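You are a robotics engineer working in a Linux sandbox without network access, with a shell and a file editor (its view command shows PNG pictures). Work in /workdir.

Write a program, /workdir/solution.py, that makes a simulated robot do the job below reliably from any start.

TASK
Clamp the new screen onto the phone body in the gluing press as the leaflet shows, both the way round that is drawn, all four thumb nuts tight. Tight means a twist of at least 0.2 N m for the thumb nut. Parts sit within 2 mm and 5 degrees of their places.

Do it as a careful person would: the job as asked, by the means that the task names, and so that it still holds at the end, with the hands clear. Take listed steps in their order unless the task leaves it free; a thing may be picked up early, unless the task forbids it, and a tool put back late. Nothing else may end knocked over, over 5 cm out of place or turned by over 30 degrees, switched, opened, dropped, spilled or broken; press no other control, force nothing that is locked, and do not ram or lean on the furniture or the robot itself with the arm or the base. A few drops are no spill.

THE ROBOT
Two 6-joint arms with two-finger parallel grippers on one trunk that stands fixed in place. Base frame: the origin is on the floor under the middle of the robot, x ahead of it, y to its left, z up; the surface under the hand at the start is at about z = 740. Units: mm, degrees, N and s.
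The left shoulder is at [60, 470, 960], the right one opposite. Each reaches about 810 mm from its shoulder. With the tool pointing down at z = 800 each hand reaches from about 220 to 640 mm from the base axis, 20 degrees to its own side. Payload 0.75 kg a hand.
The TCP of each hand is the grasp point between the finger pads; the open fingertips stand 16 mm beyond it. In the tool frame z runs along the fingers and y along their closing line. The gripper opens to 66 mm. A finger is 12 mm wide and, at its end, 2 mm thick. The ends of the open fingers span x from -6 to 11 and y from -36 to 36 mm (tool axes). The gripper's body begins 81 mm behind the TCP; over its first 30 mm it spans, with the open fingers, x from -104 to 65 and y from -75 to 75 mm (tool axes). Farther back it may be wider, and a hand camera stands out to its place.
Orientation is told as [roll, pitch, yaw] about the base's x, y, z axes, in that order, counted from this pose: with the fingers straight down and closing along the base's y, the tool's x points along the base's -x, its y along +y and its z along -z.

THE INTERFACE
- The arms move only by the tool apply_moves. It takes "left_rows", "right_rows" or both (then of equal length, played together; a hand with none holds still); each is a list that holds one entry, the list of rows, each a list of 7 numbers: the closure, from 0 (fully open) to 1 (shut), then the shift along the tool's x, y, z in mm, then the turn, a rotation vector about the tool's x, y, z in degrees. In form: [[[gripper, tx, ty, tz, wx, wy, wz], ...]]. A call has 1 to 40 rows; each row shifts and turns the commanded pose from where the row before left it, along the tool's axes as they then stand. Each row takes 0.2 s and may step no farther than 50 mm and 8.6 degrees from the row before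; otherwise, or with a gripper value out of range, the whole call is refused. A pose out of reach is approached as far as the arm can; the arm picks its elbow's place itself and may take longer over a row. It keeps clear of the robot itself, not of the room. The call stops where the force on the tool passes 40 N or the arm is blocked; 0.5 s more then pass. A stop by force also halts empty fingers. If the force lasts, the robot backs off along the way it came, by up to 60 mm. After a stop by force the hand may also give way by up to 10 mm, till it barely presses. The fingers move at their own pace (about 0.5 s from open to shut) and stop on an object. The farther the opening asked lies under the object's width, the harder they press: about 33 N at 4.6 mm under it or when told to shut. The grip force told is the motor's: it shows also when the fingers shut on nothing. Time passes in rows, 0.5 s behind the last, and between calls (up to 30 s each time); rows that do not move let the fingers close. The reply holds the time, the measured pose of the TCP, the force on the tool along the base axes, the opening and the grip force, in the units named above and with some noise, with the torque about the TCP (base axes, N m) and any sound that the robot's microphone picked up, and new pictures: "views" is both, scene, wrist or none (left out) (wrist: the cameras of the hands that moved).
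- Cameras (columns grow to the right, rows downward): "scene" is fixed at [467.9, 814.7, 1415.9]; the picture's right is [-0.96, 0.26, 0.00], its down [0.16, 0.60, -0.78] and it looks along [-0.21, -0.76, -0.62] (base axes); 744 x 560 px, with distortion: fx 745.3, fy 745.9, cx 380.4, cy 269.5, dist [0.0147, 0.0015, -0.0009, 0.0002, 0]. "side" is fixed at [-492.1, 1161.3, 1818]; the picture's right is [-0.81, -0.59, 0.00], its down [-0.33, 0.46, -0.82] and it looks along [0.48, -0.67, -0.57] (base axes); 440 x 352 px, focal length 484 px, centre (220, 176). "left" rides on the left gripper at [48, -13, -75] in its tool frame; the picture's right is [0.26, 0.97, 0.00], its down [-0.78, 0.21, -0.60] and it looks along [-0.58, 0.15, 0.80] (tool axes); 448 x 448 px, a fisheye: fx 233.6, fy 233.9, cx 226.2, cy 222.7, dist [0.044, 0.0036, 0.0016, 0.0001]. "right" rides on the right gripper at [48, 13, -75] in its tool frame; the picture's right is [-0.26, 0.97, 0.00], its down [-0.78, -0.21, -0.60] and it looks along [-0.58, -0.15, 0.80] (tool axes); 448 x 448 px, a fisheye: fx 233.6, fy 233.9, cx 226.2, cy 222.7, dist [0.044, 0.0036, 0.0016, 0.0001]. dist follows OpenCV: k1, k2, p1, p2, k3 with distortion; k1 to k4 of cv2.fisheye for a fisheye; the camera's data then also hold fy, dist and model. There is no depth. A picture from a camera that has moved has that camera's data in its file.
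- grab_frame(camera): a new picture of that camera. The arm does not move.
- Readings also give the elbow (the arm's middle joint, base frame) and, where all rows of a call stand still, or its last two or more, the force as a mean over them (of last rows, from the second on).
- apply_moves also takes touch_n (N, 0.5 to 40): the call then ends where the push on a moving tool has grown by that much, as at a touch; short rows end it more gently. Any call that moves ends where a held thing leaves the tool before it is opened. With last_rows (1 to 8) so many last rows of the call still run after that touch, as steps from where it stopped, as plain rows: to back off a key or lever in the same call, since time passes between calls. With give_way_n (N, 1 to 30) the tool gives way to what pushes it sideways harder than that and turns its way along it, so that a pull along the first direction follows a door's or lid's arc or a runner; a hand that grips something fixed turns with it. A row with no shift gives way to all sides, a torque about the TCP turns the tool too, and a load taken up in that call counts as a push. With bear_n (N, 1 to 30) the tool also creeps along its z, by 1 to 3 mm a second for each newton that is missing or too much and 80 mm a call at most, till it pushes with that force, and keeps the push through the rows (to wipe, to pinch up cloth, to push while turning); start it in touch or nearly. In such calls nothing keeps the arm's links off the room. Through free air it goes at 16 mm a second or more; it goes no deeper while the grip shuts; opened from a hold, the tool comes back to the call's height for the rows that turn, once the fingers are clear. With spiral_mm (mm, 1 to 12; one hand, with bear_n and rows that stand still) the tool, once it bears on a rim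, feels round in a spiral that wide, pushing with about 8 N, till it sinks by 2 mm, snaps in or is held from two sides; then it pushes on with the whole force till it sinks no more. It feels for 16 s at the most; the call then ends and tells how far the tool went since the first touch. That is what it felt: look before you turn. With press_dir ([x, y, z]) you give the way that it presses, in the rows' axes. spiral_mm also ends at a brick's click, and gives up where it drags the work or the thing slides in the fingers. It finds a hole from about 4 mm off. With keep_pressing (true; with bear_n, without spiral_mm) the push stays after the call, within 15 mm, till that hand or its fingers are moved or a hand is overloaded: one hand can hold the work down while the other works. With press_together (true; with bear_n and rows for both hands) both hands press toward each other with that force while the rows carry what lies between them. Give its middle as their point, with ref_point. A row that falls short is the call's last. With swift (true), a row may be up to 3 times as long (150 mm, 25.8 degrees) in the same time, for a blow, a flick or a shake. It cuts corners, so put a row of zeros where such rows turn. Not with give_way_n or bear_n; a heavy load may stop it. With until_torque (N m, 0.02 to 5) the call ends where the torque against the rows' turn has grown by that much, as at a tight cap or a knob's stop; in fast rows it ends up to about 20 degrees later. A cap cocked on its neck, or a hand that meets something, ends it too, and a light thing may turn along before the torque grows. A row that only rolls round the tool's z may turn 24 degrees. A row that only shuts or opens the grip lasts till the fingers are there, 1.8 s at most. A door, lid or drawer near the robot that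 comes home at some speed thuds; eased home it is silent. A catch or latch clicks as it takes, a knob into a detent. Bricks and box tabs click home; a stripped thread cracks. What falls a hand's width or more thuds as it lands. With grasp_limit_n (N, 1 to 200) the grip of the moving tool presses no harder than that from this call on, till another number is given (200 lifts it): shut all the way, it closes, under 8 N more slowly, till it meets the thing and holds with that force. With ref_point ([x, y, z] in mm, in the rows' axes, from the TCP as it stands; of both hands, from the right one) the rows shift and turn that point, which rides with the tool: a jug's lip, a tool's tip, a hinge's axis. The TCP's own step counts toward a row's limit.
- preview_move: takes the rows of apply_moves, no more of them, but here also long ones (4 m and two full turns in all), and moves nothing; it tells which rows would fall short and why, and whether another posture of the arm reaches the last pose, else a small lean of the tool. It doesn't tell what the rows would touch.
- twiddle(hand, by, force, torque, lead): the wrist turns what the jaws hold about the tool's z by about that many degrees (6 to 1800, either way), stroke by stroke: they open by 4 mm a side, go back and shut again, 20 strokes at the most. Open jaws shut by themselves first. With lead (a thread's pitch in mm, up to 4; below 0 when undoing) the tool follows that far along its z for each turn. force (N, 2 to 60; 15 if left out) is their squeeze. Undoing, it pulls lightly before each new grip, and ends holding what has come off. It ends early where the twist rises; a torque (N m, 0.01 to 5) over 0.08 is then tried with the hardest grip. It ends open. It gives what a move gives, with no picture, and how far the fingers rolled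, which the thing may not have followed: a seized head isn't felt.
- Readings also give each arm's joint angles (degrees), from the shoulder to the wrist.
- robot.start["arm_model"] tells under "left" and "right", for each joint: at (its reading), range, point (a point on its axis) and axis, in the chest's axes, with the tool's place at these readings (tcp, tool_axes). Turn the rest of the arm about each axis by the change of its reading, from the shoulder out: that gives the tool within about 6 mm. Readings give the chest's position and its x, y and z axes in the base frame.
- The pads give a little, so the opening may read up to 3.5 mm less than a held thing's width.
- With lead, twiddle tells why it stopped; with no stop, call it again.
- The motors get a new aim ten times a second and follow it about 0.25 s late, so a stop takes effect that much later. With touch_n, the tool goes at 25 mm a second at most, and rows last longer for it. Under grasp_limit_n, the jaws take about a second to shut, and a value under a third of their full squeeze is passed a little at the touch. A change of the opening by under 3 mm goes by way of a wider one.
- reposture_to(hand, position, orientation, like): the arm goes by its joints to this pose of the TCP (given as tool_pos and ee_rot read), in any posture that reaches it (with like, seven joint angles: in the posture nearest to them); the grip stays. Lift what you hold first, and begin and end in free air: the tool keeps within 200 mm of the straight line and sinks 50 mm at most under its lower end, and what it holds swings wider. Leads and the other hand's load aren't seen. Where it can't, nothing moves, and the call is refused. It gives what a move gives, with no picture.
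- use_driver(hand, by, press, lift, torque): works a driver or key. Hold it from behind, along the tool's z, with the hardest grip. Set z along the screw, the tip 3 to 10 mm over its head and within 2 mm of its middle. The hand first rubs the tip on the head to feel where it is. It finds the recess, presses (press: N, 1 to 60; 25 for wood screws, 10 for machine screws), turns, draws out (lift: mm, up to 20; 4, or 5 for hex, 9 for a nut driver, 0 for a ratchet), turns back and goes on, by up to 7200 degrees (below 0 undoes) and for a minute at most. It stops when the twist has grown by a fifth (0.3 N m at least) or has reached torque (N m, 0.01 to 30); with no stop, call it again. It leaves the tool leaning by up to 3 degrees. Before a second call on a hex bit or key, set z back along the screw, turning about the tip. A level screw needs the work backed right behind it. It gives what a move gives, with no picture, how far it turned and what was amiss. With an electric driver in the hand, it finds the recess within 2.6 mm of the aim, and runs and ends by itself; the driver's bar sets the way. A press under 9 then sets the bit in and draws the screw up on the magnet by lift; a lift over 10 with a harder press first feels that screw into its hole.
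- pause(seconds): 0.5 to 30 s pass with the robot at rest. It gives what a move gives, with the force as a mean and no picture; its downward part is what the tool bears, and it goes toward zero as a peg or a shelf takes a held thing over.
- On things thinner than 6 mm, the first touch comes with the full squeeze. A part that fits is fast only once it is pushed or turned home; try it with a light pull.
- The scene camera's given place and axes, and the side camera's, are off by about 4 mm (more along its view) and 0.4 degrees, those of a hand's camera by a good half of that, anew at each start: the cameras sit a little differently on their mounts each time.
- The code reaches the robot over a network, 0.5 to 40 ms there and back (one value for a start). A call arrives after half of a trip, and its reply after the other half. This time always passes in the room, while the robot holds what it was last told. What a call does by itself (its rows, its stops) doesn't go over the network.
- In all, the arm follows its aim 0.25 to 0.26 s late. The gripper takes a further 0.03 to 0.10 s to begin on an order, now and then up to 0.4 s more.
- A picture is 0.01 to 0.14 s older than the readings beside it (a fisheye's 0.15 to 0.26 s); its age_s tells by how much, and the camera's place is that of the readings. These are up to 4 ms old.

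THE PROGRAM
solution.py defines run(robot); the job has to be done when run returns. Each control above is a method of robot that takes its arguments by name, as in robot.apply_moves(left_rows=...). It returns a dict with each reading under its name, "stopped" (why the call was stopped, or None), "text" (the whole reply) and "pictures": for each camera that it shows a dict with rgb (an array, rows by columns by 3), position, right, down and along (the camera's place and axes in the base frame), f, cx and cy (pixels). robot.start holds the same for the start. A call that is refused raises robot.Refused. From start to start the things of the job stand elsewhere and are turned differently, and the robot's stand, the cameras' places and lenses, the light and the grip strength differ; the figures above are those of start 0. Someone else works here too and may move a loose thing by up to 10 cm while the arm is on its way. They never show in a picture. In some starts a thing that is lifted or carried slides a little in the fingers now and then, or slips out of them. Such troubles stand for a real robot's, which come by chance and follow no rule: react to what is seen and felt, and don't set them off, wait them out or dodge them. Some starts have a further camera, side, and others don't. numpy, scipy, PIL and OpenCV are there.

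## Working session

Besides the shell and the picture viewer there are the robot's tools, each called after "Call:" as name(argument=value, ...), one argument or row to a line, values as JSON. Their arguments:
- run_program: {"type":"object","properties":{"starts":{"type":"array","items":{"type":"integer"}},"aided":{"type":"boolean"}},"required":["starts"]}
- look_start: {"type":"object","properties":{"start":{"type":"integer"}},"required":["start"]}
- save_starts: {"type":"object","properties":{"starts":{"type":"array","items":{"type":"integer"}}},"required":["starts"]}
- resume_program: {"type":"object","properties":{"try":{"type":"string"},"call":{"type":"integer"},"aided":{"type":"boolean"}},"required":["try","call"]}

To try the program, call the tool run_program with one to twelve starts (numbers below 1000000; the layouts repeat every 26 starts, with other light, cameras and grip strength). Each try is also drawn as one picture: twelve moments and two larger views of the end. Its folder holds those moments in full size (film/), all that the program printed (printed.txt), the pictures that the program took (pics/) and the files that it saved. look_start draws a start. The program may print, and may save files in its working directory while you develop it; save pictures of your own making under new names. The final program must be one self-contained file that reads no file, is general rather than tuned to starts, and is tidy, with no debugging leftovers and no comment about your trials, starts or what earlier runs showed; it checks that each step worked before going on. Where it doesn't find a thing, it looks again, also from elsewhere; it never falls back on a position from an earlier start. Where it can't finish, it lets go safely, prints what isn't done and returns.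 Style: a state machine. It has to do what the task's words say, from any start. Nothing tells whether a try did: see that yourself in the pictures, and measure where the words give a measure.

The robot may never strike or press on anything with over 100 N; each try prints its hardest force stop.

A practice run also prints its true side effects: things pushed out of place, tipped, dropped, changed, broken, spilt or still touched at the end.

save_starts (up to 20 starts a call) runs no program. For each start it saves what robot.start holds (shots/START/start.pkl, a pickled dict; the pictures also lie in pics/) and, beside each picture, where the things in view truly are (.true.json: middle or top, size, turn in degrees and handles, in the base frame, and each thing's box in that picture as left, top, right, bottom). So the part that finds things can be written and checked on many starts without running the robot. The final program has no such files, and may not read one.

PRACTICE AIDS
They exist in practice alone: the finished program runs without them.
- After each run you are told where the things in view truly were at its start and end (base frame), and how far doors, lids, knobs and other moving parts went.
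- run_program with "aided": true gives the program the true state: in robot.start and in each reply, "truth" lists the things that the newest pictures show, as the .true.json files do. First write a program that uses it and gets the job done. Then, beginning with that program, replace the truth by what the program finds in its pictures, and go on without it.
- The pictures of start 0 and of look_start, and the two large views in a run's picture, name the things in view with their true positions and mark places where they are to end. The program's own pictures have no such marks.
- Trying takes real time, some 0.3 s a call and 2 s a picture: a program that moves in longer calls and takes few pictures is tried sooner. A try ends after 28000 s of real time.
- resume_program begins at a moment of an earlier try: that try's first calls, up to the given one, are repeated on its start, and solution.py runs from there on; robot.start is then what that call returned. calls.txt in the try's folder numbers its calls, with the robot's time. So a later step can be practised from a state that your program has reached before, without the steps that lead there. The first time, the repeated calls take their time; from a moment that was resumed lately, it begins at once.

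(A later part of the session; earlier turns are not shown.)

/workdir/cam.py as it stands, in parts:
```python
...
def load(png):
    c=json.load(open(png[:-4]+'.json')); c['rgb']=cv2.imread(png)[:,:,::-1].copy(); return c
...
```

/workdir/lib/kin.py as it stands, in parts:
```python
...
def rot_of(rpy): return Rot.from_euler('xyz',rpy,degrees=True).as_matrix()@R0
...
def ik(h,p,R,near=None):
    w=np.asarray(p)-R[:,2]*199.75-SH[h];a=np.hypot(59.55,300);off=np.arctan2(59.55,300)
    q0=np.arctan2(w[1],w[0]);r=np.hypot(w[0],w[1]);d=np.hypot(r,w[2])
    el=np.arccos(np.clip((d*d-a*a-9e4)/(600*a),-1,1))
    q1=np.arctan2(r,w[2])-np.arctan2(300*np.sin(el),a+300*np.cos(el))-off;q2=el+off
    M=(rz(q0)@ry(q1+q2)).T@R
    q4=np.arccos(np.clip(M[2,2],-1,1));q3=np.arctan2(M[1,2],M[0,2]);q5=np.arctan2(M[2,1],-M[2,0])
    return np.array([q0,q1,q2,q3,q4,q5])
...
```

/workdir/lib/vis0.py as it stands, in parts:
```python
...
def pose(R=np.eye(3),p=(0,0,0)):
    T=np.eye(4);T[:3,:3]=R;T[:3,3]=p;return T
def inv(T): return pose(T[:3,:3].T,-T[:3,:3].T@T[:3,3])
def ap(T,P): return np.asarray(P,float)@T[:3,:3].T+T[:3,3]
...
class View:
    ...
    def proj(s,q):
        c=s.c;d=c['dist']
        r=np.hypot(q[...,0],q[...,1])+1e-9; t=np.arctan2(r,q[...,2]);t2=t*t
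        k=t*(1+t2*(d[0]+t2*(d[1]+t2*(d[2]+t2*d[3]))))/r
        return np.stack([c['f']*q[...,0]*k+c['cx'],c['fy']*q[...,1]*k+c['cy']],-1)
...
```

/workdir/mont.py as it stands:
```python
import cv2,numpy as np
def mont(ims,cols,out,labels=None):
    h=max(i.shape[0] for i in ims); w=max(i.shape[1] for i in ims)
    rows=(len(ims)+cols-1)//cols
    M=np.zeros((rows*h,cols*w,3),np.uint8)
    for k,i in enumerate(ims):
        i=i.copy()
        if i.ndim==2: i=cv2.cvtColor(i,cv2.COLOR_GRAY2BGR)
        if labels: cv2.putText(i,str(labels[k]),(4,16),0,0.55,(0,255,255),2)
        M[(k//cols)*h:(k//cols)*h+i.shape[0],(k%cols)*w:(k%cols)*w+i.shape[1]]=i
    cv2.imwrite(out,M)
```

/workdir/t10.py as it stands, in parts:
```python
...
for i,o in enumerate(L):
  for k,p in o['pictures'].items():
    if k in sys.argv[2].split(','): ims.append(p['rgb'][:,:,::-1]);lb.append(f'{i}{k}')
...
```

View /workdir/v/a.png

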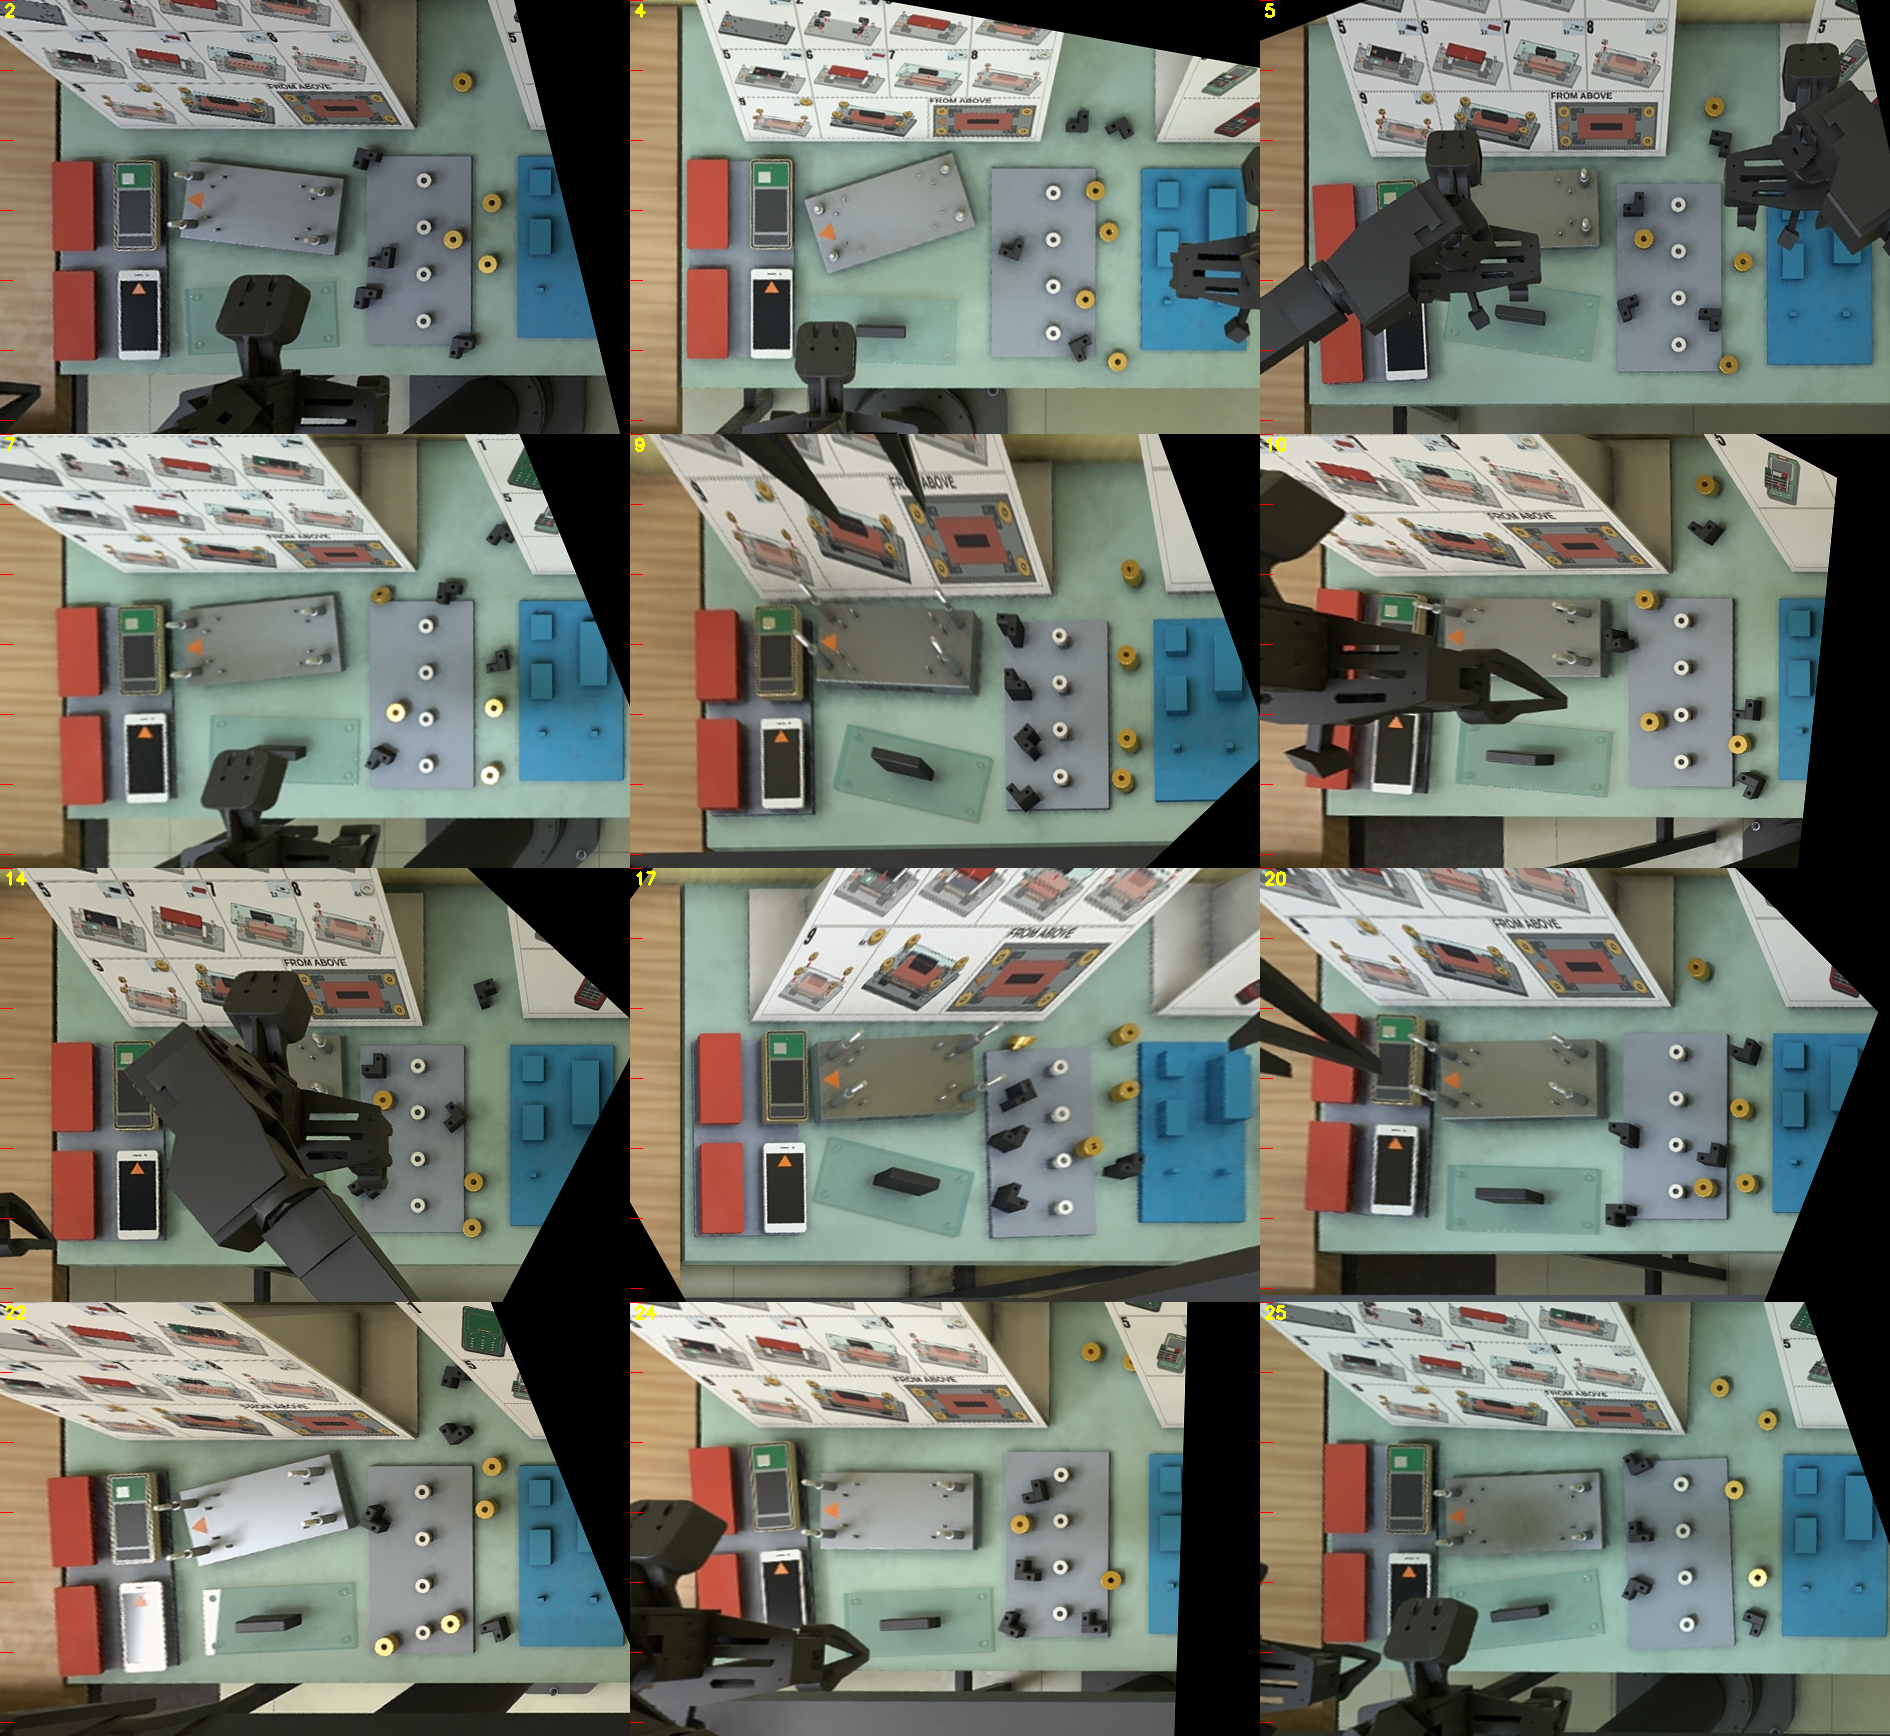

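```bash
cd /workdir; cat > t13.py <<'E'
import sys; sys.path.insert(0,'lib')
from kin import *
np.set_printoptions(precision=2,suppress=True,linewidth=180,floatmode='fixed',sign=' ')
L=pickle.load(open('runs/004_start0/log.pkl','rb'))
print(len(L));prev=None
s=pickle.load(open('shots/0/start.pkl','rb'))
print([(j['at'],j['range']) for j in s['arm_model']['left']['joints']] if 'joints' in s['arm_model']['left'] else s['arm_model']['left'])
print(L[3]['text'])
for i,o in enumerate(L[:110]):
    if 'cmd' not in o: continue
    h,p,R,g=o['cmd'];qc=ik(h,p,R);qa=ik(h,np.array(o[h+'_tool_pos']),rot_of(o[h+'_ee_rot']))
    if prev is not None: print(i,o['tag'][:8],'dcmd',np.degrees(qc-prev[0]),'dact',np.degrees(qa-prev[1]),'c-a',np.degrees(qc-qa),round(o['clock']-prev[2],1))
    prev=(qc,qa,o['clock'])
E
python t13.py | cut -c1-600 | head -90
```

```text
197
{'at': [52.59, 19.5, 0.0, 73.4, -0.02, 88.02, 52.28], 'range': [[-175.0, 175.0], [-104.0, 70.0], [0.0, 0.0], [2.0, 178.0], [-175.0, 175.0], [-105.0, 126.0], [-175.0, 175.0]], 'point': [[60.0, 470.0, -48.0], [60.0, 470.0, 0.0], [60.0, 470.0, 0.0], [154.9, 345.9, 262.9], [276.3, 187.2, 252.8], [336.9, 107.9, 247.8], [335.9, 109.2, 143.0]], 'axis': [[0.0, 0.0, -1.0], [0.7943, 0.6075, 0.0], [0.0, 0.0, 0.0], [0.7943, 0.6075, 0.0], [-0.6067, 0.7933, 0.0505], [0.7943, 0.6075, 0.0004], [0.0094, -0.013, 0.9999]], 'slides': [False, False, False, False, False, False, False], 'tcp': [335.1, 110.5, 48.1], 
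clock: 6.5
left_tool_pos: [444.8, 103.3, 899.7]
left_ee_rot: [-0.1, 0.2, 0.8]
left_contact_force: [-0.5, -0.2, 0.4]
left_mean force: [-0.36, 0.43, 0.35]
left_moment: [-0.03, -0.02, -0.01]
left_opening: 65.8
left_gripper_force: 0.1
left_joint angles: [43.5, 39.5, 0.0, 61.0, 0.2, 79.6, 44.2]
left_elbow: [232.9, 308.7, 1153.0]
right_tool_pos: [328.8, -296.8, 1006.9]
right_ee_rot: [-0.2, 0.4, 0.1]
right_contact_force: [2.5, 1.9, 0.1]
right_mean force: [2.29, 1.7, 0.34]
right_moment: [-0.03, 0.06, 0.0]
right_opening: 66.2
right_gripper_force: 0.2
right_joint angles: [32.8, -6.1, 0.0, 107.3, 0.1, 79.4, 32.7]
right_elbow: [83.2, -452.4, 1264.7]
left joints allow a turn about the tool's z of: [220.0, -130.0]
chest position: [0.0, -0.2, 959.8]
chest axes: [[1.0, 0.0, 0.0], [0.0, 1.0, 0.0], [0.0, 0.0, 1.0]]
1  dcmd [-76.43  45.76 -46.10   0.00   0.34 -76.43] dact [-77.16  45.46 -46.10   0.03   0.54 -77.06] c-a [ 0.11 -0.26  0.39 -0.08 -0.48  0.12] 1.9
2 j0 dcmd [ 0.40  0.00  0.00  0.00  0.00  0.00] dact [ 0.32  0.01 -0.03 -0.00 -0.26  0.02] c-a [ 0.19 -0.27  0.42 -0.07 -0.23  0.10] 1.4
3 j0 dcmd [ 0.40 -0.00  0.00 -0.00 -0.00 -0.00] dact [ 0.49  0.09 -0.16 -0.29  0.07  0.04] c-a [ 0.10 -0.36  0.58  0.21 -0.30  0.07] 1.3
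4 j0 dcmd [ 0.40  0.00 -0.00 -0.00  0.00  0.00] dact [ 0.39 -0.02  0.07 -0.00 -0.05 -0.01] c-a [ 0.12 -0.34  0.51  0.21 -0.25  0.08] 1.4
5 j0 dcmd [ 0.40  0.00  0.00  0.00  0.00  0.00] dact [ 0.40  0.01 -0.03  0.00  0.01  0.10] c-a [ 0.11 -0.35  0.54  0.21 -0.26 -0.03] 1.3
6 j0 dcmd [ 0.40  0.00  0.00  0.00  0.00 -0.00] dact [ 0.37 -0.03  0.07 -0.00 -0.04 -0.03] c-a [ 0.14 -0.32  0.46  0.21 -0.21  0.01] 1.4
7 j0 dcmd [ 1.00  0.00  0.00  0.00  0.00  0.00] dact [ 1.06 -0.01  0.02  0.00  0.13 -0.04] c-a [ 0.08 -0.31  0.44  0.21 -0.35  0.04] 1.3
8 j0 dcmd [-0.40 -0.00  0.00 -0.00 -0.00  0.00] dact [-0.11 -0.00 -0.01 -0.00  0.02 -0.01] c-a [-0.21 -0.31  0.46  0.21 -0.36  0.06] 1.4
9 j0 dcmd [-0.40  0.00  0.00 -0.00  0.00  0.00] dact [-0.53 -0.02  0.44  0.14 -0.42 -0.06] c-a [-0.07 -0.29  0.02  0.07  0.06  0.11] 1.3
10 j0 dcmd [-0.40  0.00 -0.00  0.00  0.00 -0.00] dact [-0.34  0.02 -0.07 -0.14  0.20  0.19] c-a [-0.14 -0.31  0.09  0.21 -0.14 -0.08] 1.4
11 j0 dcmd [-0.40  0.00  0.00 -0.00  0.00  0.00] dact [-0.40  0.05 -0.06  0.07 -0.06 -0.21] c-a [-0.14 -0.35  0.15  0.14 -0.08  0.13] 1.3
12 j0 dcmd [-0.40 -0.00  0.00  0.00 -0.00  0.00] dact [-0.47 -0.04  0.05  0.14 -0.01  0.01] c-a [-0.08 -0.31  0.10 -0.00 -0.07  0.12] 1.4
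13 j0 dcmd [-0.40  0.00 -0.00 -0.00  0.00  0.00] dact [-0.20  0.02 -0.02 -0.29  0.00  0.05] c-a [-0.28 -0.34  0.12  0.28 -0.07  0.07] 1.3
14 j0 dcmd [-0.40  0.00  0.00 -0.00  0.00  0.00] dact [-0.61 -0.00  0.22  0.22 -0.01 -0.05] c-a [-0.06 -0.33 -0.10  0.07 -0.06  0.12] 1.4
15 j0 dcmd [-0.40  0.00  0.00  0.00  0.00 -0.00] dact [-0.24  0.01  0.05 -0.00 -0.05 -0.04] c-a [-0.22 -0.34 -0.15  0.07 -0.01  0.17] 1.3
16 j0 dcmd [-0.80  0.00  0.00 -0.00  0.00  0.00] dact [-0.86 -0.07  0.11 -0.07 -0.11  0.05] c-a [-0.16 -0.27 -0.26  0.14  0.10  0.12] 1.4
17 j0 dcmd [ 1.00  0.00  0.00 -0.00  0.00  0.00] dact [ 0.86 -0.01  0.01  0.00 -0.00  0.26] c-a [-0.02 -0.26 -0.27  0.14  0.11 -0.15] 1.3
18 j1 dcmd [ 0.00  0.40  0.00  0.00 -0.00  0.00] dact [-0.02  0.00 -0.02  0.07  0.09 -0.03] c-a [-0.00  0.14 -0.25  0.06  0.02 -0.12] 1.4
19 j1 dcmd [ 0.00  0.40 -0.00  0.00  0.00  0.00] dact [ 0.00 -0.02  0.07 -0.08 -0.26  0.02] c-a [-0.01  0.55 -0.32  0.14  0.28 -0.13] 1.3
20 j1 dcmd [ 0.00  0.40  0.00  0.00  0.00  0.00] dact [ 0.03  0.28 -0.15  0.08  0.08  0.01] c-a [-0.03  0.67 -0.16  0.06  0.19 -0.15] 1.4
21 j1 dcmd [ 0.00  0.40  0.00 -0.00 -0.00 -0.00] dact [-0.04  0.72  0.07  0.09  0.27 -0.05] c-a [ 0.01  0.35 -0.23 -0.02 -0.07 -0.09] 1.4
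22 j1 dcmd [ 0.00  0.40  0.00 -0.00  0.00 -0.00] dact [ 0.02  0.55 -0.28 -0.07  0.08  0.04] c-a [-0.01  0.20  0.05  0.04 -0.15 -0.14] 1.3
23 j1 dcmd [ 0.00  1.00 -0.00 -0.00  0.00  0.00] dact [-0.01  1.15 -0.16 -0.06  0.07  0.03] c-a [-0.00  0.05  0.20  0.10 -0.22 -0.16] 1.4
24 j1 dcmd [ 0.00 -0.40  0.00  0.00  0.00  0.00] dact [ 0.00 -0.07 -0.13 -0.00 -0.08 -0.01] c-a [-0.00 -0.28  0.33  0.10 -0.14 -0.16] 1.3
25 j1 dcmd [-0.00 -0.40  0.00  0.00 -0.00  0.00] dact [-0.01  0.04 -0.17  0.00  0.27 -0.01] c-a [ 0.00 -0.72  0.50  0.10 -0.41 -0.15] 1.4
26 j1 dcmd [ 0.00 -0.40  0.00 -0.00 -0.00  0.00] dact [ 0.01 -0.00 -0.00 -0.00 -0.14  0.00] c-a [-0.00 -1.12  0.50  0.10 -0.27 -0.15] 1.3
27 j1 dcmd [ 0.00 -0.40 -0.00  0.00  0.00  0.00] dact [-0.01 -0.04  0.05 -0.00 -0.01 -0.01] c-a [ 0.01 -1.48  0.45  0.10 -0.26 -0.14] 1.4
28 j1 dcmd [ 0.00 -0.40  0.00 -0.00  0.00 -0.00] dact [ 0.02 -0.44  0.13 -0.01 -0.11  0.01] c-a [-0.00 -1.44  0.32  0.11 -0.15 -0.15] 1.3
29 j1 dcmd [-0.00 -0.40 -0.00  0.00  0.00  0.00] dact [ 0.03 -0.48  0.03 -0.01  0.03  0.03] c-a [-0.04 -1.36  0.29  0.11 -0.17 -0.17] 1.4
30 j1 dcmd [ 0.00 -0.40  0.00 -0.00 -0.00  0.00] dact [-0.03 -0.36  0.13 -0.01 -0.20 -0.03] c-a [-0.01 -1.40  0.16  0.12  0.03 -0.14] 1.3
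31 j1 dcmd [ 0.00 -0.40  0.00  0.00  0.00 -0.00] dact [-0.01 -0.39 -0.08 -0.00  0.19 -0.01] c-a [-0.00 -1.41  0.24  0.13 -0.16 -0.13] 1.4
32 j1 dcmd [ 0.00 -0.80  0.00 -0.00 -0.00  0.00] dact [ 0.01 -0.98  0.07  0.06 -0.01 -0.01] c-a [-0.01 -1.24  0.17  0.07 -0.15 -0.12] 1.4
33 j1 dcmd [ 0.00  1.00  0.00 -0.00  0.00  0.00] dact [ 0.00 -0.02  0.06 -0.22 -0.10  0.04] c-a [-0.01 -0.22  0.12  0.29 -0.05 -0.17] 1.3
34 j2 dcmd [ 0.00  0.00  0.40  0.00  0.00  0.00] dact [ 0.00  0.00  0.01 -0.00 -0.02  0.00] c-a [-0.01 -0.22  0.51  0.29 -0.03 -0.17] 1.4
35 j2 dcmd [ 0.00  0.00  0.40  0.00  0.00  0.00] dact [ 0.02 -0.04  0.27  0.15  0.19 -0.00] c-a [-0.04 -0.18  0.64  0.13 -0.23 -0.16] 1.3
36 j2 dcmd [ 0.00  0.00  0.40  0.00  0.00  0.00] dact [-0.01 -0.01  0.82  0.01 -0.24 -0.11] c-a [-0.02 -0.17  0.22  0.13  0.02 -0.05] 1.3
37 j2 dcmd [ 0.00 -0.00  0.40 -0.00  0.00  0.00] dact [-0.02  0.09 -0.09 -0.07  0.21 -0.00] c-a [-0.00 -0.27  0.71  0.20 -0.19 -0.05] 1.4
38 j2 dcmd [-0.00  0.00  0.40  0.00  0.00 -0.00] dact [-0.03 -0.04  0.55  0.22 -0.02 -0.07] c-a [ 0.03 -0.23  0.56 -0.02 -0.17  0.02] 1.4
39 j2 dcmd [ 0.00 -0.00  1.00 -0.00 -0.00  0.00] dact [ 0.02 -0.04  0.55  0.01  0.05  0.02] c-a [ 0.01 -0.19  1.01 -0.03 -0.22 -0.01] 1.3
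40 j2 dcmd [ 0.00  0.00 -0.40 -0.00  0.00  0.00] dact [-0.01  0.02  0.15  0.00 -0.03 -0.00] c-a [ 0.02 -0.21  0.46 -0.03 -0.20 -0.00] 1.4
41 j2 dcmd [-0.00 -0.00 -0.40  0.00 -0.00  0.00] dact [ 0.00  0.06 -0.47 -0.07  0.35  0.02] c-a [ 0.02 -0.26  0.53  0.04 -0.55 -0.02] 1.3
42 j2 dcmd [ 0.00  0.00 -0.40  0.00  0.00  0.00] dact [ 0.03 -0.03  0.06 -0.00 -0.32  0.03] c-a [-0.01 -0.24  0.07  0.04 -0.23 -0.04] 1.4
43 j2 dcmd [-0.00  0.00 -0.40 -0.00  0.00  0.00] dact [-0.01 -0.10  0.16 -0.00 -0.20 -0.01] c-a [-0.01 -0.13 -0.49  0.04 -0.03 -0.03] 1.3
44 j2 dcmd [ 0.00  0.00 -0.40  0.00  0.00 -0.00] dact [ 0.01  0.16 -0.56 -0.00  0.26  0.00] c-a [-0.01 -0.29 -0.33  0.05 -0.29 -0.04] 1.4
45 j2 dcmd [ 0.00 -0.00 -0.40 -0.00  0.00  0.00] dact [-0.05 -0.04 -0.66  0.06 -0.08 -0.07] c-a [ 0.04 -0.25 -0.07 -0.01 -0.21  0.04] 1.3
46 j2 dcmd [-0.00  0.00 -0.40  0.00  0.00 -0.00] dact [ 0.03  0.06 -0.39 -0.08 -0.03  0.04] c-a [ 0.00 -0.31 -0.09  0.06 -0.18 -0.01] 1.4
47 j2 dcmd [ 0.00 -0.00 -0.40 -0.00 -0.00 -0.00] dact [ 0.00 -0.12 -0.01 -0.00 -0.15 -0.00] c-a [ 0.00 -0.18 -0.48  0.07 -0.04 -0.01] 1.3
48 j2 dcmd [ 0.00 -0.00 -0.80 -0.00 -0.00  0.00] dact [-0.00  0.08 -1.29 -0.16  0.22  0.02] c-a [ 0.01 -0.26  0.02  0.22 -0.26 -0.03] 1.4
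49 j2 dcmd [ 0.00  0.00  1.00 -0.00  0.00  0.00] dact [ 0.01  0.05  0.45  0.15  0.06 -0.02] c-a [-0.00 -0.31  0.57  0.07 -0.32 -0.01] 1.4
50 j3 dcmd [ 0.00  0.00  0.00  0.40  0.00  0.00] dact [ 0.10 -0.11  0.36  0.00 -0.25  0.10] c-a [-0.10 -0.20  0.20  0.47 -0.08 -0.11] 1.3
51 j3 dcmd [ 0.00  0.00  0.00  0.40  0.00  0.00] dact [-0.01  0.05 -0.10  0.58  0.05 -0.01] c-a [-0.09 -0.25  0.31  0.30 -0.12 -0.10] 1.4
52 j3 dcmd [ 0.00  0.00  0.00  0.40  0.00 -0.00] dact [ 0.00  0.01  0.08  0.65 -0.03 -0.02] c-a [-0.10 -0.26  0.23  0.05 -0.09 -0.08] 1.3
53 j3 dcmd [ 0.00  0.00  0.00  0.40  0.00  0.00] dact [ 0.01  0.02 -0.03 -0.00  0.01  0.01] c-a [-0.11 -0.28  0.26  0.45 -0.10 -0.09] 1.4
54 j3 dcmd [ 0.00  0.00  0.00  0.40  0.00  0.00] dact [ 0.00 -0.00  0.05  0.65  0.01 -0.02] c-a [-0.11 -0.27  0.20  0.20 -0.11 -0.07] 1.3
55 j3 dcmd [ 0.00  0.00  0.00  1.00  0.00 -0.00] dact [ 0.00  0.01 -0.02  1.01  0.00 -0.10] c-a [-0.11 -0.28  0.23  0.19 -0.11  0.04] 1.4
56 j3 dcmd [ 0.00  0.00  0.00 -0.40  0.00  0.00] dact [-0.03  0.00 -0.01 -0.29  0.02 -0.07] c-a [-0.08 -0.28  0.24  0.08 -0.13  0.11] 1.3
57 j3 dcmd [ 0.00  0.00  0.00 -0.40  0.00  0.00] dact [-0.00 -0.06  0.13 -0.29 -0.06  0.06] c-a [-0.08 -0.22  0.11 -0.03 -0.07  0.05] 1.4
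58 j3 dcmd [ 0.00  0.00  0.00 -0.40  0.00  0.00] dact [-0.01 -0.01  0.04 -0.29 -0.03 -0.05] c-a [-0.07 -0.21  0.07 -0.15 -0.04  0.10] 1.4
59 j3 dcmd [ 0.00  0.00  0.00 -0.40  0.00 -0.00] dact [-0.02  0.13 -0.29 -0.50  0.23  0.08] c-a [-0.05 -0.35  0.36 -0.04 -0.27  0.02] 1.3
60 j3 dcmd [ 0.00  0.00  0.00 -0.40  0.00 -0.00] dact [-0.08 -0.01  0.05 -0.29 -0.04 -0.03] c-a [ 0.03 -0.34  0.31 -0.15 -0.24  0.05] 1.4
61 j3 dcmd [ 0.00  0.00  0.00 -0.40  0.00  0.00] dact [ 0.01 -0.05  0.15 -0.58 -0.09  0.02] c-a [ 0.02 -0.28  0.16  0.02 -0.15  0.02] 1.3
62 j3 dcmd [ 0.00  0.00  0.00 -0.40  0.00  0.00] dact [-0.02 -0.04  0.05 -0.29 -0.01 -0.06] c-a [ 0.03 -0.24  0.11 -0.09 -0.14  0.08] 1.4
63 j3 dcmd [ 0.00  0.00  0.00 -0.40  0.00 -0.00] dact [-0.01 -0.00  0.00 -0.43  0.01 -0.03] c-a [ 0.04 -0.24  0.11 -0.06 -0.15  0.11] 1.3
64 j3 dcmd [ 0.00  0.00  0.00 -0.80  0.00 -0.00] dact [ 0.01 -0.04  0.20 -0.87 -0.29  0.07] c-a [ 0.03 -0.20 -0.09  0.01  0.14  0.05] 1.4
65 j3 dcmd [ 0.00  0.00  0.00  1.00  0.00  0.00] dact [-0.01 -0.03  0.09  0.65  0.00 -0.03] c-a [ 0.04 -0.17 -0.18  0.36  0.13  0.08] 1.3
66 j4 dcmd [ 0.00  0.00  0.00  0.00  0.40  0.00] dact [ 0.09  0.06 -0.15  0.00  0.37 -0.01] c-a [-0.05 -0.23 -0.03  0.35  0.17  0.09] 1.4
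```

```bash
cd /workdir; cat > t14.py <<'E'
import sys; sys.path.insert(0,'lib')
from vis0 import *
from mont import *
def MOUNT(h):
    s=1 if h=='right' else -1
    return pose(Rot.from_euler('ZYX',[90+s*14.83,0,-36.6],degrees=True).as_matrix(),[47.65,s*12.65,-75])
L=pickle.load(open('runs/005_start0/log.pkl','rb'))
from scipy.spatial import ConvexHull
F=np.array([(-2,0,16.2),(7,0,16.7),(7.5,2.2,16.7),(-2,2.2,16.2),(9.2,4.7,12),(15.7,18,-20),(-25,6.5,-50),(-33,8,-72),(22,6,-50),(22,36,-32),(24,50,-50),(24,50,-72),(22,6,-72),(9,0,0)])
ims=[]
for i in (2,3,4,5,6):
    v=View(L[i]['pictures']['left']);op=L[i]['left_opening']
    im=(255*(v.rgb[:,:,::-1]/255.)**.55).astype(np.uint8);im=cv2.resize(im,None,fx=1.5,fy=1.5,interpolation=cv2.INTER_CUBIC)
    for s in (1,-1):
        P=(F+[0,op/2,0])*[1,s,1];uv=v.proj(ap(inv(MOUNT('left')),P))*1.5
        for k,u in enumerate(uv): cv2.circle(im,tuple(u.astype(int)),3,(0,0,255),-1);cv2.putText(im,str(k),tuple(u.astype(int)),0,.5,(0,255,255) if s>0 else (255,255,0),1)
    ims.append(im)
mont(ims,3,'v/a.png')
E
python t14.py
```

```text
(no output)
```

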